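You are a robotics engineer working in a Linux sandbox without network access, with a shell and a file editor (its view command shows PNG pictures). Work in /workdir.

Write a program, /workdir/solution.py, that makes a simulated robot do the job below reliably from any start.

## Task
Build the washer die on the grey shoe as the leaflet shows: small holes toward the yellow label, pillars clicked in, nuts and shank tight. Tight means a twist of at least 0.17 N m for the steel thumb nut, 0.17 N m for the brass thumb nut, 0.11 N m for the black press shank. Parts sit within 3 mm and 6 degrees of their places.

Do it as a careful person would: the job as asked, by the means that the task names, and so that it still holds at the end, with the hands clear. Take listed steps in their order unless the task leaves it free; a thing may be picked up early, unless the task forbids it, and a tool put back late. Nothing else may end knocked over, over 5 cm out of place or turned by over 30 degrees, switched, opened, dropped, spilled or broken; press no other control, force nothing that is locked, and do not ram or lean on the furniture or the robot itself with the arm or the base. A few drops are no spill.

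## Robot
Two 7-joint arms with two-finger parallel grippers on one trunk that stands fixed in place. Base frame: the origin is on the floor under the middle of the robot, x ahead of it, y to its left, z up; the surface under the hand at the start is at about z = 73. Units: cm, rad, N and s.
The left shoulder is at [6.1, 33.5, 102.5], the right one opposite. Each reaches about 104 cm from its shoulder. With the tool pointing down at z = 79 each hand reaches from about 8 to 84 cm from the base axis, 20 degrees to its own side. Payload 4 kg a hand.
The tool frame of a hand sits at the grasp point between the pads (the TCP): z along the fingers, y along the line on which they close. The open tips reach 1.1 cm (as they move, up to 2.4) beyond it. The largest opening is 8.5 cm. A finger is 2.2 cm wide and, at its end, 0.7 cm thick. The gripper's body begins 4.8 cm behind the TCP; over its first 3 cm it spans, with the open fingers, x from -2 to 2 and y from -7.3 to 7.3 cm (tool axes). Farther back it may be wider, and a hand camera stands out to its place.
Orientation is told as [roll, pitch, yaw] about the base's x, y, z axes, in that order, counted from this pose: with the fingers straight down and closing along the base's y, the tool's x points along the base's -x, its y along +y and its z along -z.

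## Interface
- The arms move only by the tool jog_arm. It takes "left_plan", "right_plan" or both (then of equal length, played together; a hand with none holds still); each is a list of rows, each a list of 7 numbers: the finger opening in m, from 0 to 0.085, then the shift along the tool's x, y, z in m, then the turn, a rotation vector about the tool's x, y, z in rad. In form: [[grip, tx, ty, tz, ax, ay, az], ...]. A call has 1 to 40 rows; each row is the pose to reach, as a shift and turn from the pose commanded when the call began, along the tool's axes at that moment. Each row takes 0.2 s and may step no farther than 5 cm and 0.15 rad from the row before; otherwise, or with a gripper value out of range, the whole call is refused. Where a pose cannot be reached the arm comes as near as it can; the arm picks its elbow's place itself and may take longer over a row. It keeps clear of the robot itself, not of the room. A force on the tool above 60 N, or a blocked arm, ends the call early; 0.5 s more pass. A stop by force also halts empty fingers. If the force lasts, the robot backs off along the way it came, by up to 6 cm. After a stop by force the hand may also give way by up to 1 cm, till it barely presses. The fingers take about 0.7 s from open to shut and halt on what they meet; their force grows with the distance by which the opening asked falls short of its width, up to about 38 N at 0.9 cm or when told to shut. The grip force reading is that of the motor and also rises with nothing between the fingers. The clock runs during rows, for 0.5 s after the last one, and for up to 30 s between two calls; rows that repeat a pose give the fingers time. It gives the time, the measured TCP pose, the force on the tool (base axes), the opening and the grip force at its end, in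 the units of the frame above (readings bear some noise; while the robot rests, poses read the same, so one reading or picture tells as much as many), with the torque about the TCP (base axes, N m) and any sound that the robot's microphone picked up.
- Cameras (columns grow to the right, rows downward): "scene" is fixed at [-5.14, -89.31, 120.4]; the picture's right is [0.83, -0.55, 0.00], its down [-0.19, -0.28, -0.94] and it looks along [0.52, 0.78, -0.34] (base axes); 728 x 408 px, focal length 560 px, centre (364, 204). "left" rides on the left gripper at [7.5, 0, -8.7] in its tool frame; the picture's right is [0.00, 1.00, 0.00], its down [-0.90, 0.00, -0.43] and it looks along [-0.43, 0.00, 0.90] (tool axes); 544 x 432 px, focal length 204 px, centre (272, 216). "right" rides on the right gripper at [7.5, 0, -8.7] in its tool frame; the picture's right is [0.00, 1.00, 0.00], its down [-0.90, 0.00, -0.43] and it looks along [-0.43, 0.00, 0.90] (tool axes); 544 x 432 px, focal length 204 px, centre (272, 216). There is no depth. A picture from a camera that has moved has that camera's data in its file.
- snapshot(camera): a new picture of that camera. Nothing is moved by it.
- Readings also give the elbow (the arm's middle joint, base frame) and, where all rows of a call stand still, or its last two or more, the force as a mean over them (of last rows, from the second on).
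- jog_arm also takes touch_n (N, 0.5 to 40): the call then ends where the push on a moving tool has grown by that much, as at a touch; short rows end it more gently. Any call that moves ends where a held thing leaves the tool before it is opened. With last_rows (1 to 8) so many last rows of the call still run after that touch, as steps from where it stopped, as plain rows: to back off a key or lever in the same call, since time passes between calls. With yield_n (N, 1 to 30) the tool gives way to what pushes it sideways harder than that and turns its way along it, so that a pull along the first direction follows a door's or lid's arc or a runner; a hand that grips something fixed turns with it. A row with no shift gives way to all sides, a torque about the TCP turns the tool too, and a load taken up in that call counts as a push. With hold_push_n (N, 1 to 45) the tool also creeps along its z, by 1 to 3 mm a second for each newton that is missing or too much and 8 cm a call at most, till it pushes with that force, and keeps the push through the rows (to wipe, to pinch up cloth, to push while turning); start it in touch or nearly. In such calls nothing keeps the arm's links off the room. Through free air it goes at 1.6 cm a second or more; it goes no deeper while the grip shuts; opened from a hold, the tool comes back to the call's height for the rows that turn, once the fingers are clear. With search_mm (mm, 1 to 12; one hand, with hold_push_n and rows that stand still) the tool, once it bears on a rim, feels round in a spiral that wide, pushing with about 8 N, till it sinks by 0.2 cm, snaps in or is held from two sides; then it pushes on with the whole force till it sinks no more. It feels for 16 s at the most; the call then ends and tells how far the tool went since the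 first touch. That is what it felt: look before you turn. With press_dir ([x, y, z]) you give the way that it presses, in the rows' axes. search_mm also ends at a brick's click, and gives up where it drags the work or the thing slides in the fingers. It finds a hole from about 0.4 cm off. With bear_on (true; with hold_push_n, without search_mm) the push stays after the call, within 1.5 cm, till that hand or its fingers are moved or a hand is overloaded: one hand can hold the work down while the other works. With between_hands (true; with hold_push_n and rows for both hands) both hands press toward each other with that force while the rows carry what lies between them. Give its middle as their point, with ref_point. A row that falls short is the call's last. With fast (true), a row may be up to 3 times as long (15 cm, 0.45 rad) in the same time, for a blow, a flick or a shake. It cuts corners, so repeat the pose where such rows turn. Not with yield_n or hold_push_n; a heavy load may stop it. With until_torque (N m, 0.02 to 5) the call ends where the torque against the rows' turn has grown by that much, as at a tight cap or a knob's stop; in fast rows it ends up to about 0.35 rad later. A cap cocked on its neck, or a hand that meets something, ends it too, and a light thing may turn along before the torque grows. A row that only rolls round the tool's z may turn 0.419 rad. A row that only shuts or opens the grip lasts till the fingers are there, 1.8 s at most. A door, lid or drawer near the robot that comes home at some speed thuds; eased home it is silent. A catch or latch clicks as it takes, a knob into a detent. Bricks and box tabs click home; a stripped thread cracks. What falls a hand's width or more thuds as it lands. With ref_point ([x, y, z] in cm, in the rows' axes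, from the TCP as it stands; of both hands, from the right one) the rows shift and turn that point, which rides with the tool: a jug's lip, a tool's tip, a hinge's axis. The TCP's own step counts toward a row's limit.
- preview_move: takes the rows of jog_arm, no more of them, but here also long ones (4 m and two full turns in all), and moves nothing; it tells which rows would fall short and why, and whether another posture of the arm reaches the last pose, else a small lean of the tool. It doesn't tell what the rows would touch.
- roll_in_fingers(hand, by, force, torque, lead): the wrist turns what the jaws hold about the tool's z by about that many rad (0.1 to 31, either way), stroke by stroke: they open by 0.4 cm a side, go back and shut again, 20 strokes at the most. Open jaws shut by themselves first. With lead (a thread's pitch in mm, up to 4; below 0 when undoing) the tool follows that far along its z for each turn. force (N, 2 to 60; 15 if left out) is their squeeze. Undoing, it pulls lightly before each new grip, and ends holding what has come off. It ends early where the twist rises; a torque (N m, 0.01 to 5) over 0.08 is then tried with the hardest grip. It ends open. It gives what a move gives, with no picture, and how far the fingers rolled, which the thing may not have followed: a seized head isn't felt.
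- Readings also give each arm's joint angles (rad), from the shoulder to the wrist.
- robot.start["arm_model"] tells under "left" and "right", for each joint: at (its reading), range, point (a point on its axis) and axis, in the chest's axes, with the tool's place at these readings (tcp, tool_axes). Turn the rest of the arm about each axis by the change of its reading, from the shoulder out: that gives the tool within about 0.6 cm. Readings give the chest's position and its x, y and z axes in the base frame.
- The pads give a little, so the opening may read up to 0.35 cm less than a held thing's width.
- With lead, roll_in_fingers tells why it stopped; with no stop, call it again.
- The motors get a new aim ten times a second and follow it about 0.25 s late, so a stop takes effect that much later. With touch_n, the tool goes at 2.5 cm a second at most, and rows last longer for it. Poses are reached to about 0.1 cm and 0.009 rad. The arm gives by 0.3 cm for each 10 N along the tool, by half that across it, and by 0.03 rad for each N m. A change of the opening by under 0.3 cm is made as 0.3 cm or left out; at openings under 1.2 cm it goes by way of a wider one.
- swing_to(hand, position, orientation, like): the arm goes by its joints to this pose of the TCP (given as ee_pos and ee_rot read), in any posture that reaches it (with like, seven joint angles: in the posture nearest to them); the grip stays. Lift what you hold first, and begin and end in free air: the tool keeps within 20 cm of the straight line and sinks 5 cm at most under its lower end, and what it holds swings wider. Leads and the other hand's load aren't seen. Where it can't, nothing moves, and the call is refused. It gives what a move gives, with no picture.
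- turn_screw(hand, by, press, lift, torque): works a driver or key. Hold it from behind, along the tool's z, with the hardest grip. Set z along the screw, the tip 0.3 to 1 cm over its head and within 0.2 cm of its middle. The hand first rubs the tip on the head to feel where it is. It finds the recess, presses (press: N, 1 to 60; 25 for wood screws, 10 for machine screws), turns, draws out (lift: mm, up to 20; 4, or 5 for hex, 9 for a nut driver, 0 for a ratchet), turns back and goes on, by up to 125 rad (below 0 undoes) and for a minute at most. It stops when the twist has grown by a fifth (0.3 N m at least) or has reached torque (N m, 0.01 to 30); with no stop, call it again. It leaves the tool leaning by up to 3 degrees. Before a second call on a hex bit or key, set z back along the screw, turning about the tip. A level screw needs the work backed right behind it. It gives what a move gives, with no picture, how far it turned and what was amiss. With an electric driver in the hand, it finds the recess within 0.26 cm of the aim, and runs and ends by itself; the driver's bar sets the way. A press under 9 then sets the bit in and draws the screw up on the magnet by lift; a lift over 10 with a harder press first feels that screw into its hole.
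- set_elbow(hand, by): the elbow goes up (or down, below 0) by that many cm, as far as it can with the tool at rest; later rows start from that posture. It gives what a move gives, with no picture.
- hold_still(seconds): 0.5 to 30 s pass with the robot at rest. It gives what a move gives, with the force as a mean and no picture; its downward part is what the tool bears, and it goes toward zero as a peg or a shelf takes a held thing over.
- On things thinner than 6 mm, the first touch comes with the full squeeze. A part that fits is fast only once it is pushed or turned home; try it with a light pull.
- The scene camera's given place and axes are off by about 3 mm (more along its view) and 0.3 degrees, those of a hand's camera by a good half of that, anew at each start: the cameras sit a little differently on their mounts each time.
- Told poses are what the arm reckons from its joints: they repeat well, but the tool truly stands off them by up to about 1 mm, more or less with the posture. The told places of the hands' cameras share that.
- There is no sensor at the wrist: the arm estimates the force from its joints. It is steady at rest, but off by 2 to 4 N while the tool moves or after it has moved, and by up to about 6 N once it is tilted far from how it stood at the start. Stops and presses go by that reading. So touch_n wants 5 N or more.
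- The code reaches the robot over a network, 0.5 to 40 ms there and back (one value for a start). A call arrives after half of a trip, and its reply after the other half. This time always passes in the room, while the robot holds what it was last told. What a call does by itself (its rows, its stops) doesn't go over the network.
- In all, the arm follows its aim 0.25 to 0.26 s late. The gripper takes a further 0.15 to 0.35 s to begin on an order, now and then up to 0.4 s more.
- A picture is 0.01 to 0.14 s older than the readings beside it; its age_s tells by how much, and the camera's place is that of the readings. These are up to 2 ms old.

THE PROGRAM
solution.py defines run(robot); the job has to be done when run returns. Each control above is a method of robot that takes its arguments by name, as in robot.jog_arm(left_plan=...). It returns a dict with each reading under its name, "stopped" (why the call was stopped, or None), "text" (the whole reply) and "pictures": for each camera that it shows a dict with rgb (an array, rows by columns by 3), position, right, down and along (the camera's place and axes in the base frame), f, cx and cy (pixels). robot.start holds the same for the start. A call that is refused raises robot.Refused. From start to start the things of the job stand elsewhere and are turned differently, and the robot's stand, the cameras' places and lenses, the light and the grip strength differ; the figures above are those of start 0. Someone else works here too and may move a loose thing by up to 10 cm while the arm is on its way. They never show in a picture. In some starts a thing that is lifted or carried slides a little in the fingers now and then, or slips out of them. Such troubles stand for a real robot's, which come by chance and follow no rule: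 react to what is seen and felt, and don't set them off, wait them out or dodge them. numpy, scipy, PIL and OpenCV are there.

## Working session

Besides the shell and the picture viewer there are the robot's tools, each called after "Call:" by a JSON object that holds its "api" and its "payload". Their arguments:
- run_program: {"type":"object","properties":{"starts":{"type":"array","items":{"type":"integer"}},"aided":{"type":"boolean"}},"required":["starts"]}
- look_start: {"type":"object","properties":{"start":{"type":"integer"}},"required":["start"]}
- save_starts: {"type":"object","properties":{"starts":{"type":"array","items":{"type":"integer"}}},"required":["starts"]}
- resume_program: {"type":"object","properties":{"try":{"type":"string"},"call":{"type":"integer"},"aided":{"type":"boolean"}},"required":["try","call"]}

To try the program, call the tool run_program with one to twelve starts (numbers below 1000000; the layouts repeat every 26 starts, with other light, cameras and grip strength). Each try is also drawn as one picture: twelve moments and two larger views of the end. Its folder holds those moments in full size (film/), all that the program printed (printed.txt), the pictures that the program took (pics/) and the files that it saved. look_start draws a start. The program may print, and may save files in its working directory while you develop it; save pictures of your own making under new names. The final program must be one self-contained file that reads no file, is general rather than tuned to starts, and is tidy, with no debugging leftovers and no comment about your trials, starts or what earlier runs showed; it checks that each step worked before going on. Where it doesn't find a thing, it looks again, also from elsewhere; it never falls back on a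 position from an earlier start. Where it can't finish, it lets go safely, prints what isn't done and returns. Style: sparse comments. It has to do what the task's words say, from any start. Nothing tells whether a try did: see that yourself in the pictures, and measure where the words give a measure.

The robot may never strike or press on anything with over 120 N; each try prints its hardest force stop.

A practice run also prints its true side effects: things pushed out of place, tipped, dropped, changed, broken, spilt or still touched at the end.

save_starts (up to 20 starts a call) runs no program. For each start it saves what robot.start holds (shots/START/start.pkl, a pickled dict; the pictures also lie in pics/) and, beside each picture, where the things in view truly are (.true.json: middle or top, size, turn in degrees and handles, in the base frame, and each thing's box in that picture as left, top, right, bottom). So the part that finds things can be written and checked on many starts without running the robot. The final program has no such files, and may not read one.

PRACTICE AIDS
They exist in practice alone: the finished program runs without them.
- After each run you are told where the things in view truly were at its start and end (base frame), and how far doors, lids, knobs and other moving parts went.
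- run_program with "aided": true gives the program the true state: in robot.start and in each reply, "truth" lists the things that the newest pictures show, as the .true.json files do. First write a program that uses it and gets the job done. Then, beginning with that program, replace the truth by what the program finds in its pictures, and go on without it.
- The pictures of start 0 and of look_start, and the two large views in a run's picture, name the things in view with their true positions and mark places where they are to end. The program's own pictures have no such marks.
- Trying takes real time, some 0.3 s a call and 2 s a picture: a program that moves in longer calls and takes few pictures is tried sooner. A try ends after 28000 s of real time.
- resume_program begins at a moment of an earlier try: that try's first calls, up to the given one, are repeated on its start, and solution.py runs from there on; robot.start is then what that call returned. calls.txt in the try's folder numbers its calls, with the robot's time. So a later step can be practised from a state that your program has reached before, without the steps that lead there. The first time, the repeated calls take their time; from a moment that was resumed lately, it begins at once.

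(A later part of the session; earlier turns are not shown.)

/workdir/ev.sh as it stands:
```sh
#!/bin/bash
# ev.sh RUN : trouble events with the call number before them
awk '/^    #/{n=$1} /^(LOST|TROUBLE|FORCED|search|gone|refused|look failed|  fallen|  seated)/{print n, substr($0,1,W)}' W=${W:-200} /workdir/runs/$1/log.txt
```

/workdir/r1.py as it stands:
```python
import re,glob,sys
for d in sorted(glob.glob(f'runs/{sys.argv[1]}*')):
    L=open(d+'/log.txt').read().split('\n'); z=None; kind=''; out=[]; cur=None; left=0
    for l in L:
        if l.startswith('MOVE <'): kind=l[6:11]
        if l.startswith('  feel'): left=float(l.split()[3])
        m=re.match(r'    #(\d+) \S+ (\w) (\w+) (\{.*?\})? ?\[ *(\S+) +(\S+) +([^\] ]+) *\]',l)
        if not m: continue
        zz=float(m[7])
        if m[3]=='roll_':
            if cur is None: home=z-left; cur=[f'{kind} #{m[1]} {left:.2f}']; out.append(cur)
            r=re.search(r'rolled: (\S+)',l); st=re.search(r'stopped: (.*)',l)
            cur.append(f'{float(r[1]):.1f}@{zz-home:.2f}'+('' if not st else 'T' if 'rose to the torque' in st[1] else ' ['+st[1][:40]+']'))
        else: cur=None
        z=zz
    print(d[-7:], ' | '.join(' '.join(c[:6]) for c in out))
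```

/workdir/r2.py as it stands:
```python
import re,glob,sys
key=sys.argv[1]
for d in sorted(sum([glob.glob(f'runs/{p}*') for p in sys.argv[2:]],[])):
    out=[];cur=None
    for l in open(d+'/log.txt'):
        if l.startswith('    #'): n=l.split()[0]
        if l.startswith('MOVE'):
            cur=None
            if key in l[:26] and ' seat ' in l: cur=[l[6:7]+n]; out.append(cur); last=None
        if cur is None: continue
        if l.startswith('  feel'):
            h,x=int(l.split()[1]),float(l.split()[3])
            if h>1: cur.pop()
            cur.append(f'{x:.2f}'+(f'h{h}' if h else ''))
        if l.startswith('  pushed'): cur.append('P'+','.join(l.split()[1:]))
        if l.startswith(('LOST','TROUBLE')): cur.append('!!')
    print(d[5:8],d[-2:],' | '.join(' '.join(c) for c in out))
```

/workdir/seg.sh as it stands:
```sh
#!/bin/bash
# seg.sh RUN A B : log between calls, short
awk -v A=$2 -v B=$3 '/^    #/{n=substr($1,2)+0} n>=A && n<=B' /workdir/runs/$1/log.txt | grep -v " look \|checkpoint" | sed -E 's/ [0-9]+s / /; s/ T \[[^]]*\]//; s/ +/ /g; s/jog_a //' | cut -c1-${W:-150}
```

Call:
{"api": "run_program", "payload": {"starts": [27,29,30,31,32,35,36,37,38,40,70,76]}}

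```text
start 27: the program ran to its end; ended at 2532 s after 1013 calls; force stops 0; side effects: none; picture: runs/024_start27/film.png
truly, at the start (base frame, cm): steel die plate middle [69.6, 17.2, 73.6], turned -9.0 degrees; small die ring middle [48.8, 13.0, 73.6], turned 20.0 degrees; large die ring middle [56.8, -24.5, 74.5], turned -91.0 degrees; blue stripper plate middle [44.3, 39.9, 73.5], turned -70.0 degrees; long punch plate middle [70.6, 38.4, 75.1], turned -92.0 degrees; green spacer plate middle [35.9, 12.1, 73.4], turned 11.0 degrees; red top plate middle [58.7, 36.8, 73.6], turned -70.0 degrees; small round punch middle [77.7, -31.8, 75.4], turned 118.0 degrees; large round punch middle [46.5, -11.1, 75.4], turned 72.0 degrees; yellow die spring middle [60.8, -36.8, 74.3], turned -177.0 degrees; brass guide bush middle [67.0, 3.6, 75.0], turned -7.0 degrees; yellow die spring middle [55.6, -7.1, 75.9], turned 23.0 degrees; brass guide bush middle [51.9, -19.3, 75.9], turned -43.0 degrees; steel thumb nut middle [71.4, -1.6, 73.7], turned -146.0 degrees; brass thumb nut middle [41.7, -30.6, 73.7], turned -68.0 degrees; guide pillar middle [70.0, -10.0, 78.9], turned -90.0 degrees
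truly, at the end (base frame, cm): steel die plate middle [57.2, 9.0, 75.8], turned -90.0 degrees; blue stripper plate middle [57.2, 9.0, 76.9], turned -90.0 degrees; long punch plate middle [57.3, 9.0, 81.9], turned -90.0 degrees; green spacer plate middle [35.9, 12.1, 73.4], turned 11.0 degrees; red top plate middle [58.7, 36.8, 73.6], turned -70.0 degrees; small round punch middle [55.9, 9.0, 79.8], turned 56.0 degrees; large round punch middle [58.2, 8.9, 79.3], turned -152.0 degrees; yellow die spring middle [57.2, 1.1, 77.2], turned -135.0 degrees; brass guide bush middle [57.2, 17.0, 81.2], turned -135.0 degrees; yellow die spring middle [57.2, 17.1, 77.2], turned -127.0 degrees; brass guide bush middle [57.2, 1.0, 81.2], turned -75.0 degrees; steel thumb nut middle [57.2, 5.0, 78.1], turned -104.0 degrees; brass thumb nut middle [41.7, -30.6, 73.7], turned -68.0 degrees; guide pillar middle [57.2, 17.0, 78.6], turned -150.0 degrees; steel thumb nut middle [57.2, 13.0, 78.1], turned 116.0 degrees; brass thumb nut middle [41.9, 0.0, 73.7], turned 31.0 degrees
Stopped: the small punch went wrong too often
Not done: small punch, spacer plate, top plate, brass thumb nut, brass thumb nut, press shank

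start 29: the program ran to its end; ended at 2341 s after 853 calls; force stops 0; side effects: none; picture: runs/024_start29/film.png
truly, at the start (base frame, cm): steel die plate middle [39.4, -4.0, 73.6], turned 169.0 degrees; small die ring middle [36.3, -42.4, 73.6], turned -13.0 degrees; large die ring middle [76.5, -47.1, 73.6], turned -144.0 degrees; blue stripper plate middle [46.8, 26.9, 73.5], turned -1.0 degrees; long punch plate middle [69.7, 22.9, 75.1], turned -93.0 degrees; green spacer plate middle [67.6, -6.4, 73.4], turned 109.0 degrees; red top plate middle [60.0, 16.9, 73.6], turned 94.0 degrees; small round punch middle [52.0, -41.2, 76.3], turned -120.0 degrees; large round punch middle [63.8, -29.4, 76.3], turned -87.0 degrees; yellow die spring middle [75.1, -10.6, 75.0], turned 111.0 degrees; brass guide bush middle [44.2, -9.7, 75.0], turned 58.0 degrees; yellow die spring middle [68.4, -54.9, 75.0], turned 36.0 degrees; brass guide bush middle [37.2, -16.7, 75.0], turned -172.0 degrees; steel thumb nut middle [44.7, -22.4, 73.7], turned -26.0 degrees; brass thumb nut middle [84.5, -38.6, 73.7], turned 49.0 degrees; guide pillar middle [70.0, -25.0, 78.9], turned -90.0 degrees
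truly, at the end (base frame, cm): steel die plate middle [57.2, -6.0, 75.8], turned -90.0 degrees; blue stripper plate middle [57.2, -6.0, 76.9], turned -90.0 degrees; long punch plate middle [57.2, -5.9, 81.9], turned -90.0 degrees; green spacer plate middle [57.3, -5.9, 81.4], turned -90.0 degrees; red top plate middle [57.2, -6.0, 82.4], turned 90.0 degrees; large round punch middle [58.1, -6.0, 79.3], turned 62.0 degrees; yellow die spring middle [57.2, 2.1, 77.2], turned -159.0 degrees; brass guide bush middle [57.2, 2.0, 81.2], turned 87.0 degrees; yellow die spring middle [57.3, -14.0, 77.2], turned -162.0 degrees; brass guide bush middle [57.2, -14.0, 81.2], turned -165.0 degrees; brass thumb nut middle [57.2, -9.9, 83.7], turned -2.0 degrees; guide pillar middle [57.2, 2.0, 78.6], turned -75.0 degrees; brass thumb nut middle [57.2, -1.9, 83.7], turned -74.0 degrees; guide pillar middle [57.2, -14.0, 78.6], turned -60.0 degrees; black press shank middle [57.2, -6.0, 84.6], turned -70.0 degrees; medium anchor nut middle [57.5, 62.4, 74.5], turned -90.0 degrees
The die is built.

start 30: the program ran to its end; ended at 2355 s after 900 calls; force stops 0; side effects: none; picture: runs/024_start30/film.png
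truly, at the start (base frame, cm): steel die plate middle [39.9, 10.3, 73.6], turned -54.0 degrees; small die ring middle [86.4, -39.4, 73.6], turned 96.0 degrees; large die ring middle [78.9, -17.1, 73.6], turned 122.0 degrees; blue stripper plate middle [46.9, 30.2, 73.5], turned -145.0 degrees; long punch plate middle [75.0, 20.5, 75.1], turned -92.0 degrees; green spacer plate middle [51.9, 2.8, 73.4], turned -126.0 degrees; red top plate middle [63.8, 23.2, 73.6], turned -98.0 degrees; small round punch middle [37.3, -29.8, 75.4], turned -38.0 degrees; large round punch middle [43.2, -49.8, 75.4], turned -92.0 degrees; yellow die spring middle [52.7, -22.7, 75.0], turned 85.0 degrees; brass guide bush middle [54.5, -15.8, 75.0], turned -167.0 degrees; yellow die spring middle [73.3, -6.0, 75.0], turned 14.0 degrees; brass guide bush middle [44.4, -36.5, 75.0], turned 165.0 degrees; steel thumb nut middle [83.9, -52.4, 73.7], turned 29.0 degrees; brass thumb nut middle [47.9, -7.4, 73.7], turned -52.0 degrees; guide pillar middle [75.0, -25.0, 78.9], turned -90.0 degrees
truly, at the end (base frame, cm): steel die plate middle [62.2, -6.0, 75.8], turned -90.0 degrees; blue stripper plate middle [62.2, -6.0, 76.9], turned -90.0 degrees; long punch plate middle [62.2, -6.0, 81.9], turned -90.0 degrees; green spacer plate middle [62.3, -5.9, 81.4], turned -90.0 degrees; red top plate middle [62.2, -6.0, 82.4], turned -90.0 degrees; yellow die spring middle [62.2, -14.0, 77.2], turned 100.0 degrees; brass guide bush middle [62.2, -14.0, 81.2], turned -94.0 degrees; yellow die spring middle [62.2, 2.0, 77.2], turned 44.0 degrees; steel thumb nut middle [62.2, -10.0, 78.1], turned 145.0 degrees; brass thumb nut middle [62.2, -10.0, 83.7], turned -48.0 degrees; brass thumb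 nut middle [62.3, -2.0, 83.7], turned 125.0 degrees; guide pillar middle [62.2, -14.0, 78.6], turned 15.0 degrees; black press shank middle [62.2, -6.0, 84.6], turned 175.0 degrees; medium anchor nut middle [62.5, 62.4, 74.5], turned -90.0 degrees; die parts board middle [66.2, -35.5, 74.4], turned -90.0 degrees; large anchor nut middle [62.5, 69.0, 74.7], turned -90.0 degrees
The die is built.

start 31: the program ran to its end; ended at 2432 s after 917 calls; force stops 0; side effects: none; picture: runs/024_start31/film.png
truly, at the start (base frame, cm): steel die plate middle [43.6, 32.2, 73.6], turned 100.0 degrees; small die ring middle [62.7, -14.1, 74.5], turned -68.0 degrees; large die ring middle [37.0, -7.8, 73.6], turned 126.0 degrees; blue stripper plate middle [39.4, 51.7, 73.5], turned -5.0 degrees; long punch plate middle [69.2, 32.6, 75.1], turned 99.0 degrees; green spacer plate middle [41.9, 13.9, 73.4], turned 166.0 degrees; red top plate middle [58.3, 43.0, 73.6], turned 75.0 degrees; small round punch middle [53.3, -11.7, 76.3], turned 161.0 degrees; large round punch middle [50.9, -29.0, 76.3], turned -12.0 degrees; yellow die spring middle [43.9, -23.4, 75.0], turned -173.0 degrees; brass guide bush middle [68.9, 4.5, 75.0], turned -74.0 degrees; yellow die spring middle [46.4, -18.0, 74.2], turned 97.0 degrees; brass guide bush middle [80.5, -18.8, 75.0], turned -54.0 degrees; steel thumb nut middle [43.0, -2.9, 73.7], turned 3.0 degrees; brass thumb nut middle [41.5, 2.5, 73.7], turned -63.0 degrees; guide pillar middle [70.0, -10.0, 78.9], turned -90.0 degrees
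truly, at the end (base frame, cm): steel die plate middle [57.2, 9.0, 75.8], turned -90.0 degrees; blue stripper plate middle [57.2, 9.1, 76.9], turned -90.0 degrees; long punch plate middle [57.2, 9.0, 81.9], turned -90.0 degrees; green spacer plate middle [57.2, 9.0, 81.4], turned -90.0 degrees; red top plate middle [57.2, 9.0, 82.4], turned 90.0 degrees; small round punch middle [55.8, 9.0, 79.3], turned 56.0 degrees; large round punch middle [58.1, 9.0, 79.3], turned -86.0 degrees; yellow die spring middle [57.3, 1.0, 77.2], turned -53.0 degrees; brass guide bush middle [57.2, 1.0, 81.2], turned -90.0 degrees; yellow die spring middle [57.3, 17.0, 77.2], turned -150.0 degrees; steel thumb nut middle [57.2, 5.0, 78.1], turned 14.0 degrees; brass thumb nut middle [57.2, 5.0, 83.7], turned -42.0 degrees; guide pillar middle [57.2, 17.0, 78.6], turned -150.0 degrees; brass thumb nut middle [57.2, 13.0, 83.7], turned -161.0 degrees; guide pillar middle [57.2, 1.0, 78.6], turned 30.0 degrees; black press shank middle [57.2, 9.0, 84.6], turned -130.0 degrees
The die is built.

start 32: the program ran to its end; ended at 2180 s after 777 calls; force stops 0; side effects: none; picture: runs/024_start32/film.png
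truly, at the start (base frame, cm): steel die plate middle [36.2, 1.4, 73.6], turned -142.0 degrees; small die ring middle [51.8, -19.0, 73.6], turned 123.0 degrees; large die ring middle [49.7, -33.6, 74.2], turned 54.0 degrees; blue stripper plate middle [46.9, 30.9, 73.5], turned 113.0 degrees; long punch plate middle [70.4, 11.7, 75.1], turned -90.0 degrees; green spacer plate middle [69.1, -9.4, 73.4], turned -35.0 degrees; red top plate middle [61.5, 23.1, 73.6], turned -101.0 degrees; small round punch middle [70.0, -17.5, 75.4], turned -2.0 degrees; large round punch middle [64.0, -13.6, 75.4], turned -127.0 degrees; yellow die spring middle [64.0, 4.2, 75.0], turned 108.0 degrees; brass guide bush middle [45.8, -3.6, 75.0], turned -125.0 degrees; yellow die spring middle [53.6, -38.1, 75.9], turned -101.0 degrees; brass guide bush middle [65.9, -26.1, 75.9], turned -159.0 degrees; steel thumb nut middle [68.2, -57.2, 73.7], turned -64.0 degrees; brass thumb nut middle [78.6, -46.2, 73.7], turned -169.0 degrees; guide pillar middle [70.0, -25.0, 78.9], turned -90.0 degrees
truly, at the end (base frame, cm): steel die plate middle [57.3, -5.9, 75.8], turned -90.0 degrees; blue stripper plate middle [57.2, -6.0, 76.9], turned -90.0 degrees; long punch plate middle [57.1, -6.0, 81.9], turned -90.0 degrees; green spacer plate middle [57.2, -6.0, 81.4], turned -90.0 degrees; red top plate middle [57.2, -5.9, 82.4], turned 90.0 degrees; large round punch middle [58.0, -5.9, 79.3], turned -37.0 degrees; yellow die spring middle [57.2, -13.9, 77.2], turned 34.0 degrees; brass guide bush middle [57.2, 2.0, 81.2], turned 131.0 degrees; yellow die spring middle [57.2, 2.1, 77.2], turned 169.0 degrees; brass guide bush middle [57.2, -14.0, 81.2], turned 126.0 degrees; brass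 thumb nut middle [57.2, -10.0, 83.7], turned -37.0 degrees; guide pillar middle [57.2, 2.0, 78.6], turned -120.0 degrees; brass thumb nut middle [57.1, -2.0, 83.7], turned -141.0 degrees; guide pillar middle [57.2, -14.0, 78.6], turned -120.0 degrees; black press shank middle [57.2, -5.9, 84.6], turned -69.0 degrees; die parts board middle [61.2, -35.5, 74.4], turned -90.0 degrees
The die is built.

start 35: the program ran to its end; ended at 2238 s after 816 calls; force stops 0; side effects: none; picture: runs/024_start35/film.png
truly, at the start (base frame, cm): steel die plate middle [41.7, 5.7, 73.6], turned 80.0 degrees; small die ring middle [66.0, -34.7, 74.5], turned 18.0 degrees; large die ring middle [66.2, -2.4, 73.6], turned -30.0 degrees; blue stripper plate middle [39.5, 24.4, 73.5], turned 108.0 degrees; long punch plate middle [68.1, 28.1, 75.1], turned -84.0 degrees; green spacer plate middle [69.4, 10.6, 73.4], turned -81.0 degrees; red top plate middle [50.1, 45.2, 73.6], turned 22.0 degrees; small round punch middle [70.7, -3.9, 75.4], turned -135.0 degrees; large round punch middle [54.6, -38.4, 76.3], turned -52.0 degrees; yellow die spring middle [68.0, 10.7, 75.8], turned -121.0 degrees; brass guide bush middle [41.7, -25.5, 75.0], turned 119.0 degrees; yellow die spring middle [65.6, -8.6, 75.0], turned -53.0 degrees; brass guide bush middle [78.9, -15.3, 75.0], turned -87.0 degrees; steel thumb nut middle [52.9, -15.2, 74.6], turned -55.0 degrees; brass thumb nut middle [72.7, -8.4, 73.7], turned -153.0 degrees; guide pillar middle [70.0, -15.0, 78.9], turned -90.0 degrees
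truly, at the end (base frame, cm): steel die plate middle [57.2, 4.0, 75.8], turned -90.0 degrees; blue stripper plate middle [57.2, 4.0, 76.9], turned -90.0 degrees; long punch plate middle [57.2, 4.1, 81.9], turned -90.0 degrees; red top plate middle [57.2, 4.1, 82.4], turned 90.0 degrees; large round punch middle [58.1, 4.0, 79.3], turned -24.0 degrees; brass guide bush middle [57.2, -4.0, 81.2], turned 135.0 degrees; yellow die spring middle [57.1, -4.0, 77.2], turned 81.0 degrees; brass guide bush middle [57.2, 12.0, 81.2], turned -44.0 degrees; brass thumb nut middle [57.2, 0.1, 83.7], turned -163.0 degrees; guide pillar middle [57.2, 12.0, 78.6], turned -45.0 degrees; guide pillar middle [57.2, -4.0, 78.6], turned 14.0 degrees; black press shank middle [57.2, 4.1, 84.6], turned -85.0 degrees; orange washer pack middle [47.0, -73.5, 74.8], turned 0.0 degrees; green anchor pack middle [41.0, -81.5, 74.8], turned 3.0 degrees; die parts board middle [61.2, -25.5, 74.4], turned -90.0 degrees
The die is built.

start 36: the program ran to its end; ended at 2529 s after 952 calls; force stops 0; side effects: none; picture: runs/024_start36/film.png
truly, at the start (base frame, cm): steel die plate middle [48.9, 14.2, 73.6], turned 149.0 degrees; small die ring middle [50.0, -4.1, 73.6], turned 58.0 degrees; large die ring middle [62.7, -28.6, 74.5], turned -126.0 degrees; blue stripper plate middle [58.7, 45.0, 73.5], turned -38.0 degrees; long punch plate middle [74.0, 37.5, 75.1], turned -99.0 degrees; green spacer plate middle [74.2, 21.0, 73.4], turned 2.0 degrees; red top plate middle [55.6, 31.9, 73.6], turned -19.0 degrees; small round punch middle [56.5, 6.6, 75.4], turned -50.0 degrees; large round punch middle [38.5, -14.0, 75.4], turned -55.0 degrees; yellow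 die spring middle [70.6, 1.5, 75.0], turned -23.0 degrees; brass guide bush middle [40.9, -24.4, 75.0], turned 138.0 degrees; yellow die spring middle [57.3, -4.3, 74.3], turned 180.0 degrees; brass guide bush middle [48.4, -39.6, 75.0], turned -49.0 degrees; steel thumb nut middle [89.5, -12.6, 73.7], turned -133.0 degrees; brass thumb nut middle [62.7, -11.3, 74.6], turned 109.0 degrees; guide pillar middle [75.0, -10.0, 78.9], turned -90.0 degrees
truly, at the end (base frame, cm): steel die plate middle [62.2, 9.0, 75.8], turned -90.0 degrees; blue stripper plate middle [62.2, 9.0, 76.9], turned -90.0 degrees; long punch plate middle [62.2, 9.0, 81.9], turned -90.0 degrees; green spacer plate middle [62.2, 8.9, 81.4], turned -90.0 degrees; red top plate middle [62.2, 9.0, 82.4], turned -90.0 degrees; small round punch middle [60.8, 8.9, 79.3], turned -55.0 degrees; yellow die spring middle [62.2, 1.0, 77.2], turned -72.0 degrees; brass guide bush middle [62.2, 1.0, 81.2], turned -125.0 degrees; yellow die spring middle [62.1, 17.0, 77.2], turned 110.0 degrees; brass guide bush middle [62.2, 17.0, 81.2], turned -154.0 degrees; steel thumb nut middle [62.2, 13.0, 78.1], turned -164.0 degrees; brass thumb nut middle [62.2, 5.0, 83.7], turned -130.0 degrees; guide pillar middle [62.2, 17.0, 78.6], turned -90.0 degrees; steel thumb nut middle [62.2, 5.0, 78.1], turned 105.0 degrees; brass thumb nut middle [62.2, 13.0, 83.7], turned 12.0 degrees; guide pillar middle [62.2, 1.0, 78.6], turned -60.0 degrees
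The die is built.

start 37: the program ran to its end; ended at 2201 s after 780 calls; force stops 0; side effects: none; picture: runs/024_start37/film.png
truly, at the start (base frame, cm): steel die plate middle [38.2, 8.1, 73.6], turned -61.0 degrees; small die ring middle [56.8, -43.0, 73.6], turned 58.0 degrees; large die ring middle [82.4, -17.0, 73.6], turned 114.0 degrees; blue stripper plate middle [47.5, 34.9, 73.5], turned -43.0 degrees; long punch plate middle [68.7, 33.5, 75.1], turned 90.0 degrees; green spacer plate middle [68.5, 8.6, 73.4], turned 114.0 degrees; red top plate middle [61.6, 30.2, 73.6], turned -90.0 degrees; small round punch middle [68.2, -46.4, 75.4], turned -150.0 degrees; large round punch middle [39.2, -29.1, 75.4], turned -41.0 degrees; yellow die spring middle [47.4, 10.6, 75.0], turned -172.0 degrees; brass guide bush middle [75.5, -12.4, 75.0], turned 9.0 degrees; yellow die spring middle [59.1, -21.2, 75.9], turned -169.0 degrees; brass guide bush middle [75.3, -25.5, 75.0], turned -155.0 degrees; steel thumb nut middle [46.8, 0.2, 73.7], turned 128.0 degrees; brass thumb nut middle [54.7, -33.0, 74.6], turned 69.0 degrees; guide pillar middle [70.0, -15.0, 78.9], turned -90.0 degrees
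truly, at the end (base frame, cm): steel die plate middle [57.2, 4.0, 75.8], turned -90.0 degrees; blue stripper plate middle [57.2, 4.0, 76.9], turned -90.0 degrees; long punch plate middle [57.2, 3.9, 81.9], turned -90.0 degrees; green spacer plate middle [57.2, 3.9, 81.4], turned -90.0 degrees; red top plate middle [57.2, 3.9, 82.4], turned -90.0 degrees; large round punch middle [58.1, 4.0, 79.3], turned -86.0 degrees; yellow die spring middle [57.2, -4.0, 77.2], turned -37.0 degrees; brass guide bush middle [57.2, 12.0, 81.2], turned 54.0 degrees; brass guide bush middle [57.2, -4.0, 81.2], turned 159.0 degrees; brass thumb nut middle [57.2, -0.1, 83.7], turned 158.0 degrees; guide pillar middle [57.2, 12.0, 78.6], turned 136.0 degrees; brass thumb nut middle [57.2, 7.9, 83.7], turned -109.0 degrees; guide pillar middle [57.2, -4.0, 78.6], turned -120.0 degrees; black press shank middle [57.2, 3.9, 84.6], turned 67.0 degrees; orange washer pack middle [47.0, -73.5, 74.8], turned 0.0 degrees; green anchor pack middle [41.0, -81.5, 74.8], turned 3.0 degrees
The die is built.

start 38: the program ran to its end; ended at 2739 s after 1050 calls; force stops 0; side effects: none; picture: runs/024_start38/film.png
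truly, at the start (base frame, cm): steel die plate middle [66.1, 7.3, 73.6], turned 104.0 degrees; small die ring middle [70.2, -47.4, 73.6], turned 130.0 degrees; large die ring middle [69.6, -7.0, 73.6], turned 55.0 degrees; blue stripper plate middle [51.0, 42.5, 73.5], turned -133.0 degrees; long punch plate middle [69.8, 24.9, 75.1], turned -94.0 degrees; green spacer plate middle [42.7, 14.6, 73.4], turned -55.0 degrees; red top plate middle [58.6, 24.8, 73.6], turned -95.0 degrees; small round punch middle [46.3, -0.4, 75.4], turned 0.0 degrees; large round punch middle [59.5, -31.3, 76.3], turned 0.0 degrees; yellow die spring middle [50.6, -49.3, 75.0], turned 11.0 degrees; brass guide bush middle [48.2, -30.3, 75.0], turned 108.0 degrees; yellow die spring middle [44.5, -6.8, 75.0], turned 49.0 degrees; brass guide bush middle [36.4, -30.6, 75.0], turned 137.0 degrees; steel thumb nut middle [87.2, -24.9, 73.7], turned -101.0 degrees; brass thumb nut middle [40.1, -16.5, 73.7], turned -16.0 degrees; guide pillar middle [70.0, -20.0, 78.9], turned -90.0 degrees
truly, at the end (base frame, cm): steel die plate middle [57.2, -1.0, 75.8], turned -90.0 degrees; blue stripper plate middle [57.2, -1.0, 76.9], turned -90.0 degrees; long punch plate middle [57.2, -1.0, 81.9], turned -90.0 degrees; green spacer plate middle [57.1, -1.0, 81.4], turned -90.0 degrees; red top plate middle [57.2, -1.0, 82.4], turned 90.0 degrees; yellow die spring middle [57.2, 7.0, 77.2], turned 56.0 degrees; brass guide bush middle [57.2, 7.0, 81.2], turned 108.0 degrees; yellow die spring middle [57.2, -9.0, 77.2], turned -100.0 degrees; brass guide bush middle [57.2, -9.0, 81.2], turned -102.0 degrees; brass thumb nut middle [57.2, -5.0, 83.7], turned 151.0 degrees; guide pillar middle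 [57.2, -9.0, 78.6], turned 32.0 degrees; brass thumb nut middle [57.1, 3.0, 83.7], turned -132.0 degrees; guide pillar middle [57.2, 7.0, 78.6], turned -150.0 degrees; black press shank middle [57.2, -1.0, 84.6], turned -153.0 degrees; medium anchor nut middle [57.5, 67.4, 74.5], turned -90.0 degrees; die parts board middle [61.2, -30.5, 74.4], turned -90.0 degrees
The die is built.

start 40: the program ran to its end; ended at 2395 s after 876 calls; force stops 0; side effects: none; picture: runs/024_start40/film.png
truly, at the start (base frame, cm): steel die plate middle [49.1, 0.8, 73.6], turned 121.0 degrees; small die ring middle [49.1, -30.1, 73.6], turned -92.0 degrees; large die ring middle [45.9, -13.4, 73.6], turned -118.0 degrees; blue stripper plate middle [46.3, 31.8, 73.5], turned 1.0 degrees; long punch plate middle [71.3, -3.1, 75.1], turned 91.0 degrees; green spacer plate middle [49.2, 20.4, 73.4], turned 126.0 degrees; red top plate middle [65.6, 19.6, 73.6], turned -76.0 degrees; small round punch middle [53.3, -31.8, 75.4], turned -52.0 degrees; large round punch middle [64.3, -45.7, 76.3], turned -63.0 degrees; yellow die spring middle [68.8, -43.1, 75.9], turned 111.0 degrees; brass guide bush middle [85.5, -25.9, 75.0], turned 85.0 degrees; yellow die spring middle [54.5, -14.6, 75.0], turned 104.0 degrees; brass guide bush middle [52.4, -24.6, 74.3], turned 81.0 degrees; steel thumb nut middle [50.8, 5.9, 73.7], turned 123.0 degrees; brass thumb nut middle [59.0, -46.6, 74.6], turned -92.0 degrees; guide pillar middle [76.2, -23.2, 78.9], turned -90.0 degrees
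truly, at the end (base frame, cm): steel die plate middle [62.2, -6.0, 75.8], turned -90.0 degrees; blue stripper plate middle [62.2, -6.0, 76.9], turned -90.0 degrees; long punch plate middle [62.2, -6.0, 81.9], turned -90.0 degrees; green spacer plate middle [62.2, -5.9, 81.4], turned -90.0 degrees; red top plate middle [62.2, -6.0, 82.4], turned 90.0 degrees; small round punch middle [60.8, -6.0, 79.3], turned -36.0 degrees; large round punch middle [63.1, -6.0, 79.3], turned -154.0 degrees; yellow die spring middle [62.2, -14.0, 77.2], turned 81.0 degrees; brass guide bush middle [62.2, 2.0, 81.2], turned 160.0 degrees; yellow die spring middle [62.2, 2.0, 77.2], turned 89.0 degrees; brass guide bush middle [62.2, -14.0, 81.2], turned 60.0 degrees; steel thumb nut middle [62.2, -10.0, 78.1], turned 29.0 degrees; brass thumb nut middle [62.2, -10.0, 83.7], turned -34.0 degrees; guide pillar middle [62.2, 2.0, 78.6], turned 30.0 degrees; steel thumb nut middle [62.2, -2.0, 78.1], turned -124.0 degrees; brass thumb nut middle [62.2, -2.0, 83.7], turned -153.0 degrees
The die is built.

start 70: the program ran to its end; ended at 2203 s after 782 calls; force stops 0; side effects: none; picture: runs/024_start70/film.png
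truly, at the start (base frame, cm): steel die plate middle [53.1, 33.3, 73.6], turned -83.0 degrees; small die ring middle [55.7, -21.9, 74.5], turned -71.0 degrees; large die ring middle [89.9, -20.5, 73.6], turned -31.0 degrees; blue stripper plate middle [52.4, 53.1, 73.5], turned -85.0 degrees; long punch plate middle [67.7, 39.1, 75.1], turned 79.0 degrees; green spacer plate middle [68.2, 8.8, 73.4], turned -16.0 degrees; red top plate middle [36.2, 32.0, 73.6], turned -88.0 degrees; small round punch middle [59.8, -27.0, 76.3], turned -124.0 degrees; large round punch middle [70.1, 7.5, 76.2], turned 68.0 degrees; yellow die spring middle [70.0, -36.0, 75.0], turned -140.0 degrees; brass guide bush middle [37.5, -12.3, 75.0], turned -11.0 degrees; yellow die spring middle [45.6, -2.5, 75.0], turned 176.0 degrees; brass guide bush middle [50.6, -7.5, 75.9], turned -163.0 degrees; steel thumb nut middle [46.7, 2.5, 73.7], turned 170.0 degrees; brass thumb nut middle [52.0, -29.8, 74.2], turned 136.0 degrees; guide pillar middle [70.0, -5.0, 78.9], turned -90.0 degrees
truly, at the end (base frame, cm): steel die plate middle [57.2, 14.0, 75.8], turned -90.0 degrees; blue stripper plate middle [57.2, 14.0, 76.9], turned -90.0 degrees; long punch plate middle [57.2, 14.1, 81.9], turned -90.0 degrees; green spacer plate middle [57.3, 14.0, 81.4], turned -90.0 degrees; red top plate middle [57.2, 14.1, 82.4], turned 90.0 degrees; yellow die spring middle [57.2, 22.0, 77.2], turned 160.0 degrees; brass guide bush middle [57.2, 22.0, 81.2], turned 48.0 degrees; yellow die spring middle [57.2, 6.0, 77.2], turned -49.0 degrees; brass guide bush middle [57.2, 6.0, 81.2], turned -28.0 degrees; steel thumb nut middle [57.2, 18.0, 78.1], turned -74.0 degrees; brass thumb nut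 middle [57.3, 18.1, 83.7], turned 157.0 degrees; guide pillar middle [57.2, 22.0, 78.6], turned 120.0 degrees; brass thumb nut middle [57.2, 10.1, 83.7], turned -25.0 degrees; guide pillar middle [57.2, 6.0, 78.6], turned 45.0 degrees; black press shank middle [57.2, 14.1, 84.6], turned -160.0 degrees; orange washer pack middle [47.0, -63.5, 74.8], turned 0.0 degrees
The die is built.

start 76: the program ran to its end; ended at 2384 s after 875 calls; force stops 0; side effects: none; picture: runs/024_start76/film.png
truly, at the start (base frame, cm): steel die plate middle [49.4, 16.4, 73.6], turned -97.0 degrees; small die ring middle [61.9, -31.1, 73.6], turned 88.0 degrees; large die ring middle [81.0, -23.5, 73.6], turned -86.0 degrees; blue stripper plate middle [52.4, 35.0, 73.5], turned 130.0 degrees; long punch plate middle [74.4, 36.4, 75.1], turned -91.0 degrees; green spacer plate middle [77.0, 19.0, 73.4], turned -91.0 degrees; red top plate middle [66.6, 44.1, 73.6], turned 90.0 degrees; small round punch middle [43.4, -10.7, 75.4], turned -12.0 degrees; large round punch middle [59.2, 0.5, 74.1], turned -177.0 degrees; yellow die spring middle [86.7, -13.3, 75.0], turned -141.0 degrees; brass guide bush middle [42.3, 0.7, 75.0], turned 89.0 degrees; yellow die spring middle [74.6, 5.6, 75.0], turned 21.0 degrees; brass guide bush middle [71.1, -33.3, 75.0], turned -1.0 degrees; steel thumb nut middle [70.6, 16.8, 73.7], turned -121.0 degrees; brass thumb nut middle [83.8, -8.1, 73.7], turned -2.0 degrees; guide pillar middle [75.0, -5.0, 78.9], turned -90.0 degrees
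truly, at the end (base frame, cm): steel die plate middle [62.2, 14.1, 75.8], turned -90.0 degrees; blue stripper plate middle [62.2, 14.0, 76.9], turned -90.0 degrees; long punch plate middle [62.2, 14.0, 81.9], turned -90.0 degrees; green spacer plate middle [62.3, 14.0, 81.4], turned -90.0 degrees; red top plate middle [62.2, 14.0, 82.4], turned -90.0 degrees; small round punch middle [60.8, 14.1, 79.3], turned -118.0 degrees; yellow die spring middle [62.2, 22.0, 77.2], turned -82.0 degrees; brass guide bush middle [62.2, 6.0, 81.2], turned 148.0 degrees; yellow die spring middle [62.2, 6.0, 77.2], turned -54.0 degrees; brass guide bush middle [62.2, 22.0, 81.2], turned -16.0 degrees; brass thumb nut middle [62.2, 18.0, 83.7], turned -45.0 degrees; guide pillar middle [62.2, 22.0, 78.6], turned -150.0 degrees; brass thumb nut middle [62.2, 10.0, 83.7], turned 158.0 degrees; guide pillar middle [62.2, 6.0, 78.6], turned -30.0 degrees; black press shank middle [62.2, 14.0, 84.6], turned -9.0 degrees; orange washer pack middle [52.0, -63.5, 74.8], turned 0.0 degrees
The die is built.
```

```bash
cd /workdir; W=120 bash ev.sh 024_start27 | grep -v "fallen\|seated"; python3 r2.py " punch [" 024 | cut -c1-700
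```

```text
#131 LOST the die plate slipped out
#143 search 15 [<die plate [69.72 17.7  73.6 ] tilt 0 yaw -6.5 s 0.83>] missing []
#268 LOST the stripper plate slipped out
#276 search 15 [<stripper plate [49.8  30.63 73.5 ] tilt 0 yaw -76.9 s 0.78>] missing []
#751 LOST the small punch stands proud
#764 search 15 [] missing []
#773 LOST the small punch stands proud
#786 search 15 [] missing []
#816 LOST the small punch stands proud
#827 search 15 [<small punch [56.15  1.35 78.64] tilt 0 yaw 1.0 s 0.41>] missing []
#848 LOST the small punch seems out of reach
#862 search 15 [<small punch [49.68 -9.47 73.63] tilt 86 yaw 94.3 s 0.45>] missing []
#883 gone [<press shank [ 47.3 -33.1  74.2] tilt 90 yaw -159.9 s 0.69>]
#887 LOST the small punch could not be reached
#898 search 15 [<small punch [ 47.82 -23.36  73.63] tilt 86 yaw 101.8 s 0.49>] missing ['press shank']
#907 LOST the small punch could not be reached
#915 search 15 [<press shank [ 46.95 -33.55  74.2 ] tilt 90 yaw 10.6 s 0.72>, <small punch [ 46.28 -12.11  73.63] tilt 86 yaw
#923 LOST the small punch could not be reached
#933 search 15 [<small punch [ 47.98 -25.13  73.63] tilt 86 yaw -86.3 s 0.57>] missing []
#940 LOST the small punch could not be reached
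#948 search 15 [<small punch [ 46.36 -13.05  73.63] tilt 86 yaw 101.2 s 0.60>] missing []
#960 LOST the small punch could not be reached
#970 search 15 [<small punch [ 48.14 -26.11  73.98] tilt 82 yaw -50.2 s 0.40>] missing []
#983 LOST the small punch could not be reached
#991 search 15 [<small punch [ 48.46 -28.7   73.63] tilt 86 yaw -87.7 s 0.49>] missing []
#1003 LOST the small punch is not where it was
#1011 search 15 [<small punch [ 46.21 -15.13  73.63] tilt 86 yaw -88.3 s 0.58>] missing []
024 27 l#664 3.92 3.57 0.24 P-0.02,-0.02 | s#697 4.09 4.09 3.77h9 3.39 0.48 0.48 0.47h5 P0.46,0.49 !! P0.47,0.48 !! | s#786 3.98 3.60 0.37 P0.46,0.48 !!
024 29 l#585 3.99 3.64 0.37 P0.14,0.14 | s#618 3.93 3.58 0.34 P0.13,0.12
024 30 l#620 4.13 3.90 3.59 0.18 P-0.06,-0.06 | s#654 3.92 3.57 0.22 P-0.05,-0.07
024 31 l#574 4.05 3.74 3.39 0.18 P0.04,0.02 | s#612 3.94 3.56 0.29 P0.01,-0.01
024 32 l#527 4.02 3.67 0.15 P-0.01,-0.02 | s#560 3.95 3.63 0.18 P-0.02,-0.03
024 35 l#560 3.99 3.65 0.27 P-0.06,-0.07 | s#597 4.04 3.76 3.40 0.16 P-0.07,-0.05
024 36 l#656 3.99 3.63 0.23 P-0.01,-0.01 | s#686 4.05 3.74 3.36 0.20 P-0.02,0.0
024 37 l#535 3.89 3.55 0.17 P0.01,0.0 | s#574 4.04 3.77 3.48 0.15 P0.01,0.02
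024 38 l#738 4.10 4.10 3.77h2 3.41 0.15 P-0.03,-0.04 | s#774 3.99 3.59 0.18 P-0.06,-0.05
024 40 l#647 4.01 3.62 0.24 P-0.0,-0.01 | s#677 4.05 3.71 3.36 0.17 P-0.01,-0.01
024 70 l#528 4.00 3.64 0.20 P-0.01,-0.02 | s#558 3.97 3.63 0.14 P-0.0,-0.01
024 76 l#615 3.98 3.65 0.18 P-0.01,-0.0 | s#646 3.96 3.58 0.23 P-0.01,-0.0
```

```bash
cd /workdir && for s in 29 30 31 32 35 36 37 38 40 70 76; do echo "== $s"; W=110 bash ev.sh 024_start$s | grep -v "fallen\|seated"; done; python3 r1.py 024 | grep -o "@[-0-9.]*T\|\[[^]]*\]" | sort | uniq -c | sort -k2 | awk '{printf "%s:%s ", $2, $1}'
```

```text
== 29
== 30
== 31
#122 LOST the die plate is not where it was
#128 search 15 [<die plate [45.5  24.98 73.6 ] tilt 0 yaw 98.4 s 0.80>] missing []
#757 TROUBLE the brass thumb nut did not go in
#784 LOST the brass thumb nut slipped out
#797 search 15 [<brass thumb nut [41.72  8.25 73.7 ] tilt 0 yaw -0.0 s 0.73>] missing []
#806 LOST the brass thumb nut slipped out
#817 search 15 [<brass thumb nut [41.77  8.43 73.7 ] tilt 0 yaw -0.0 s 0.76>] missing []
== 32
== 35
#228 TROUBLE the small die ring did not go in
== 36
#230 TROUBLE the small die ring did not go in
#384 LOST the steel thumb nut was not between the fingers
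#397 search 15 [<steel thumb nut [44.77 10.55 73.7 ] tilt 0 yaw -0.0 s 0.65>] missing []
#846 LOST the brass thumb nut did not come tight
#857 search 15 [<brass thumb nut [60.92 14.87 83.69] tilt 4 yaw -0.1 s 0.53>] missing []
== 37
== 38
#173 TROUBLE the large die ring did not go in
#233 LOST the small die ring slipped out
#244 search 15 [] missing ['small die ring']
#254 search 24 [<small die ring [ 34.48 -29.91  73.8 ] tilt 90 yaw -117.7 s 0.37>] missing []
#280 LOST the small die ring is not where it was
#291 search 15 [<small die ring [ 23.8  -31.51  73.8 ] tilt 90 yaw -57.5 s 0.70>] missing []
#460 LOST the steel thumb nut slipped out
#469 search 15 [<steel thumb nut [ 86.75 -25.3   74.11] tilt 84 yaw 36.0 s 0.46>] missing []
#848 LOST the top plate slipped out
#855 search 15 [<top plate [58.64 23.42 73.6 ] tilt 0 yaw 96.0 s 0.80>] missing []
#988 LOST the press shank slipped out
#1000 search 15 [<press shank [ 38.87 -11.41  74.2 ] tilt 90 yaw 51.4 s 0.78>] missing []
== 40
#212 LOST the large die ring stands proud
#225 search 15 [<large die ring [63.08 -6.08 76.34] tilt 32 yaw -84.7 s 0.41>] missing []
== 70
== 76
#119 LOST the die plate was not between the fingers
#131 search 15 [<die plate [41.64 14.76 73.6 ] tilt 0 yaw -98.4 s 0.73>] missing []
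@0.27T:1 @0.33T:1 @0.37T:1 @0.40T:2 @0.41T:1 @0.42T:1 @0.44T:1 @0.45T:1 @0.48T:1 @0.55T:2 @0.57T:1 @0.58T:1 @0.60T:3 @0.61T:1 @0.62T:2 @0.63T:3 @0.64T:2 @0.65T:1 @0.66T:3 @0.67T:9 @0.68T:1 @0.69T:2 @0.70T:2 @0.71T:4 @0.72T:2 @0.73T:2 @0.75T:2 @0.76T:2 @0.77T:1 @0.78T:1 [the:1 
```

```bash
cd /workdir && W=125 ./seg.sh 024_start27 705 751 | grep -v swing; echo ...; W=125 ./seg.sh 024_start27 786 848 | grep -v "swing" | head -60
```

```text
 #705 r {'touch_n': 6} [ 77.42 -32.26 79.49] F [2.3 3.4 0.5] w 3.28 t 1719 
 #706 r [ 77.42 -32.26 79.5 ] F [2.1 3.5 0.6] w 1.48 t 1720 
 gripped 1.48 off [0.01 0. 0.05]
 #708 r [ 77.38 -32.29 82.01] F [ 0.4 1.9 -1.1] w 1.48 t 1721 
 #709 r [ 77.39 -32.27 92.9 ] F [ 1.2 4.4 -0.4] w 1.48 t 1723 
 #712 r [55.26 9.11 89.94] F [ 2.1 1.4 -0.6] w 1.48 t 1736 
 held: moved 0.04 [-0.04 -0.01 -0. ] spin [-0. 0. 0.] score 0.33
 base: moved [ 0.1 -0.12 0. ] yaw -0.03 agr 0.8
 #714 r [55.33 9.06 89.94] F [ 1.7 1.7 -0.9] w 1.48 t 1737 
 #715 r {'touch_n': 6} [55.33 8.95 87.71] F [1.1 1.4 0.8] w 1.48 t 1739 
 #716 r [55.34 8.97 87.49] F [0.4 0.9 3.4] w 1.48 t 1740 
 feel 0 left 4.09 xy [-0. 0.01] yaw -0.19
 #717 r [55.33 8.98 87.49] F [0. 0.4 6.2] w 1.48 t 1741 
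 feel 0 left 4.09 xy [-0.01 0.02] yaw -0.25
 #718 r [55.36 9. 87.49] F [0.2 0.8 4.2] w 1.48 t 1743 
 feel 1 left 4.09 xy [0.02 0.04] yaw -0.19
 #719 r [55.37 8.96 87.49] F [0.1 0.6 3.7] w 1.48 t 1745 
 feel 2 left 4.09 xy [ 0.03 -0. ] yaw -0.19
 #720 r [55.46 9.06 87.5 ] F [ 1.2 -0.3 3.5] w 1.48 t 1747 
 feel 3 left 4.1 xy [0.12 0.1 ] yaw -0.25
 #721 r [55.32 8.96 87.47] F [ 0.3 -0.3 3.7] w 1.48 t 1749 
 feel 4 left 4.07 xy [-0.02 -0. ] yaw -0.19
 #722 r [55.49 8.99 87.5 ] F [0.1 0.3 3.2] w 1.48 t 1751 
 feel 5 left 4.1 xy [0.15 0.03] yaw -0.22
 #723 r [55.34 9.11 87.46] F [0.8 0.4 3.5] w 1.48 t 1753 
 feel 6 left 4.06 xy [-0. 0.15] yaw -0.19
 #724 r [55.36 8.94 87.47] F [2.6 1.8 2.6] w 1.48 t 1755 
 feel 7 left 4.07 xy [ 0.02 -0.02] yaw -0.17
 #725 r [55.49 9.1 87.47] F [0.9 0.3 3.4] w 1.48 t 1756 
 feel 8 left 4.07 xy [0.15 0.14] yaw -0.19
 #726 r [55.2 9. 87.17] F [ 1.4 1.7 -0.8] w 1.48 t 1758 
 feel 9 left 3.77 xy [-0.14 0.04] yaw -0.14
 #727 r [55.23 9.01 86.79] F [ 1.4 2.1 -0.8] w 1.48 t 1760 
 feel 0 left 3.39 xy [-0.11 0.05] yaw -0.14
 #728 r {'touch_n': 6} [55.19 9.04 83.88] F [3.3 0.8 0.8] w 1.48 t 1763 stopped in row 14 (right hand): touch
 #729 r {'touch_n': 6} [55.18 9.04 83.88] F [ 2.1 -0.5 5.2] w 1.48 t 1764 
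 feel 0 left 0.48 xy [-0.16 0.08] yaw -0.25
 #730 r {'touch_n': 6} [55.18 9.04 83.88] F [ 2. -0.2 5.1] w 1.48 t 1765 
 feel 0 left 0.48 xy [-0.16 0.08] yaw -0.25
 #731 r [55.2 9.04 83.88] F [ 1.8 -0.9 4.9] w 1.48 t 1767 
 feel 1 left 0.48 xy [-0.14 0.08] yaw -0.2
 #732 r [55.21 9. 83.87] F [1.1 0.2 4.1] w 1.48 t 1769 
 feel 2 left 0.47 xy [-0.13 0.04] yaw -0.25
 #733 r [55.23 9.05 83.88] F [-0.4 -1.8 4.7] w 1.48 t 1771 
 feel 3 left 0.48 xy [-0.11 0.09] yaw -0.19
 #734 r [55.22 9.04 83.87] F [ 0.9 -0.4 3.2] w 1.48 t 1772 
 feel 4 left 0.47 xy [-0.12 0.08] yaw -0.2
 #735 r [55.24 9. 83.87] F [-0.4 0.7 3.4] w 1.48 t 1774 
 feel 5 left 0.47 xy [-0.1 0.04] yaw -0.08
 #736 r [55.24 9. 83.87] F [0.1 1.8 2. ] w 1.48 t 1775 
 #737 r [55.37 8.99 83.8 ] F [2.9 1.5 0.2] w 2.36 t 1776 
 #738 r [55.34 8.94 86.45] F [ 2.3 1.4 -0.5] w 2.36 t 1778 
 #739 r [55.35 8.95 88.13] F [2.2 0.9 0.7] w 2.36 t 1778 
 #742 l [ 34.05 46. 100.02] F [-0.8 -2.7 0.4] w 0.0 t 1787 
 #745 l {'touch_n': 6} [55.84 9.09 84.63] F [ 0.2 -1.4 0.2] w 0.0 t 1796 stopped in row 12 (left hand): touch
 #746 l {'touch_n': 6} [55.89 9.08 84.63] F [ 0.6 -2.1 -0.5] w 0.0 t 1797 stopped in row 4 (left hand): touch
 #747 l {'hold_push_n': 8} [55.86 9.06 84.63] F [-0.2 -2.7 8.8] w 0.0 t 1799 
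 #748 l [55.79 9.11 85.89] F [ 0.7 -2.2 0.1] w 0.0 t 1800 
 #749 l {'touch_n': 6} [55.82 9.07 84.67] F [-0.4 -2. 1.6] w 0.0 t 1803 stopped in row 9 (left hand): touch
 #750 l {'touch_n': 6} [55.84 9.04 84.66] F [-0.1 -2.1 1.8] w 0.0 t 1804 stopped in row 4 (left hand): touch
 pushed 0.46 0.49
 #751 l [55.76 9.1 87.68] F [ 0. -1.5 0.6] w 0.0 t 1805 
LOST the small punch stands proud
...
 fallen [<small punch [46.16 -2.1 74.33] tilt 124 yaw 34.4 s 0.20>, <small punch [59.44 16.45 81.25] tilt 76 yaw 96.2 s 0.11>
 seated? [<small punch [55.83 9.06 79.71] tilt 0 yaw -89.9 s 0.43>]
search 15 [] missing []
faint [] missing []
MOVE <small punch [55.83 9.06 79.71] tilt 0 yaw -89.9 s 0.43> left seat cost 2.97 slant 0 across 0.35 low 3.9 play 1.8
 #787 l [56.19 9.16 90.41] F [ 0.7 -1.2 -0.5] w 5.52 t 1929 
 seen <small punch [55.85 8.99 79.71] tilt 0 yaw -89.9 s 0.27> moved [ 0.01 -0.07 0. ]
 #791 l [55.47 9.03 85.24] F [-0.7 1.1 1.6] w 3.32 t 1940 
 #792 l {'touch_n': 6} [55.47 8.98 83.59] F [ 0.2 -2. 0.8] w 3.32 t 1942 
 #793 l [55.47 8.98 83.58] F [ 0.1 -2. 0.8] w 1.48 t 1943 
 gripped 1.48 off [-0.03 0.02 0.01]
 #795 l [55.46 9.01 86.13] F [ 1.5 -2.5 -0.3] w 1.48 t 1944 
 #796 l [55.49 8.98 92.77] F [ 0.8 -0.6 -1.3] w 1.48 t 1945 
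 #798 l [55.41 9.14 89.84] F [-1.3 -2.2 -1.1] w 1.48 t 1947 
 held: moved 0.08 [-0.07 0.03 0. ] spin [ 0. -0. 0.] score 0.23
 base: moved [ 0.11 -0.09 0. ] yaw -0.04 agr 0.73
 #800 l [55.55 9.02 89.77] F [-0.9 -1.7 -1.9] w 1.48 t 1948 
 #801 l {'touch_n': 6} [55.57 9.03 87.5 ] F [-2.2 -1. -0.4] w 1.48 t 1950 
 #802 l [55.59 9.02 87.19] F [-0.7 -2. -0.6] w 1.48 t 1951 
 feel 0 left 3.98 xy [0.06 0.03] yaw -0.17
 #803 l [55.57 9.03 86.81] F [-0.2 -2.3 0. ] w 1.48 t 1952 
 feel 0 left 3.6 xy [0.04 0.04] yaw -0.28
 #804 l {'touch_n': 6} [55.52 8.98 83.58] F [-1.5 0.2 3.4] w 1.48 t 1956 
 feel 0 left 0.37 xy [-0.01 -0.01] yaw -0.17
 #805 l [55.53 8.98 83.58] F [-0.7 -0.1 2. ] w 1.48 t 1956 
 #806 l [55.51 9. 83.47] F [-0.4 -1.1 -1.1] w 2.44 t 1958 
 #807 l [55.5 9.01 86.22] F [ 1.4 -1.6 -1.1] w 2.44 t 1959 
 #808 l [55.52 8.99 86.18] F [ 1.1 -1.6 -0.6] w 0.0 t 1960 
 #810 l {'touch_n': 6} [55.88 9.07 84.63] F [ 0.3 -1.8 0.6] w 0.0 t 1964 stopped in row 11 (left hand): touch
 #811 l {'touch_n': 6} [55.88 9.1 84.63] F [ 0.9 -1.5 0.7] w 0.0 t 1965 stopped in row 4 (left hand): touch
 #812 l {'hold_push_n': 8} [55.9 9.06 84.63] F [ 0. -1. 9.] w 0.0 t 1967 
 #813 l [55.77 9.13 85.84] F [-0.2 -0.8 0.2] w 0.0 t 1968 
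 #814 l {'touch_n': 6} [55.87 9.13 84.65] F [-0.2 -1.7 0.8] w 0.0 t 1970 stopped in row 9 (left hand): touch
 #815 l {'touch_n': 6} [55.84 9.12 84.65] F [ 0.1 -1. 2. ] w 0.0 t 1972 stopped in row 4 (left hand): touch
 pushed 0.46 0.48
 #816 l [55.75 9.1 87.64] F [-0.1 -1.7 -0.2] w 0.0 t 1973 
LOST the small punch stands proud
 #817 l [55.75 9.1 87.6 ] F [ 0. -1.7 -0.2] w 8.52 t 1975 
 fallen [<small punch [56.15 1.35 78.64] tilt 0 yaw 1.0 s 0.41>, <small punch [58.33 16.53 79.37] tilt 169 yaw 179.9 s 0.31>,
 seated? [<small punch [55.78 9.06 79.56] tilt 0 yaw -89.9 s 0.22>]
search 15 [<small punch [56.15 1.35 78.64] tilt 0 yaw 1.0 s 0.41>] missing []
faint [<small punch [56.15 1.35 78.64] tilt 0 yaw 1.0 s 0.41>] missing []
faint [] missing []
MOVE <brass thumb nut [46.5 -3.53 73.7 ] tilt 0 yaw 0.0 s 0.78> left <brass thumb nut [42. 0. 73.7] tilt 0 yaw 15.0 s 0.00> c
 #832 l [56.03 1. 89.67] F [ 1.1 -2.3 -0.8] w 6.4 t 2034 
 seen <brass thumb nut [46.54 -3.53 73.7 ] tilt 0 yaw 0.0 s 0.82> moved [ 0.04 0. -0. ]
 #836 l [46.51 -3.52 77.48] F [-0.7 -2.4 0.6] w 4.2 t 2048 
 #837 l {'touch_n': 6} [46.55 -3.47 75.85] F [ 0.4 -1.4 0.5] w 4.2 t 2050 
 #838 l [46.52 -3.49 75.85] F [ 1.4 -1. 0.7] w 2.32 t 2051 
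 gripped 2.32 off [0.01 0.04 0.03]
 #840 l [46.54 -3.56 78.36] F [ 0.7 -1.7 -0.6] w 2.32 t 2053 
 #841 l [46.54 -3.51 80.05] F [-0.2 -1.1 0. ] w 2.32 t 2054 
 #843 l [41.93 0. 78.74] F [ 0. -1.3 0.2] w 2.32 t 2055 
 #844 l {'touch_n': 6} [42.01 -0.03 76.32] F [ 0.3 -2.2 0.2] w 2.32 t 2057 
 #845 l {'touch_n': 5} [41.97 0. 75.86] F [-0.5 -1.8 0.6] w 2.32 t 2060 stopped in row 9 (left hand): touch
 #846 l {'touch_n': 5} [41.96 0. 75.86] F [-0.3 -1.7 0.4] w 2.32 t 2061 stopped in row 4 (left hand): touch
 set brass thumb nut [-0.03 0. 0.01]
 #847 l [41.96 0. 75.86] F [-0.1 -2.1 0. ] w 3.32 t 2062 
 #848 l [41.98 -0.02 78.72] F [ 1.8 -1.7 0.4] w 3.32 t 2063 
LOST the small punch seems out of reach
```

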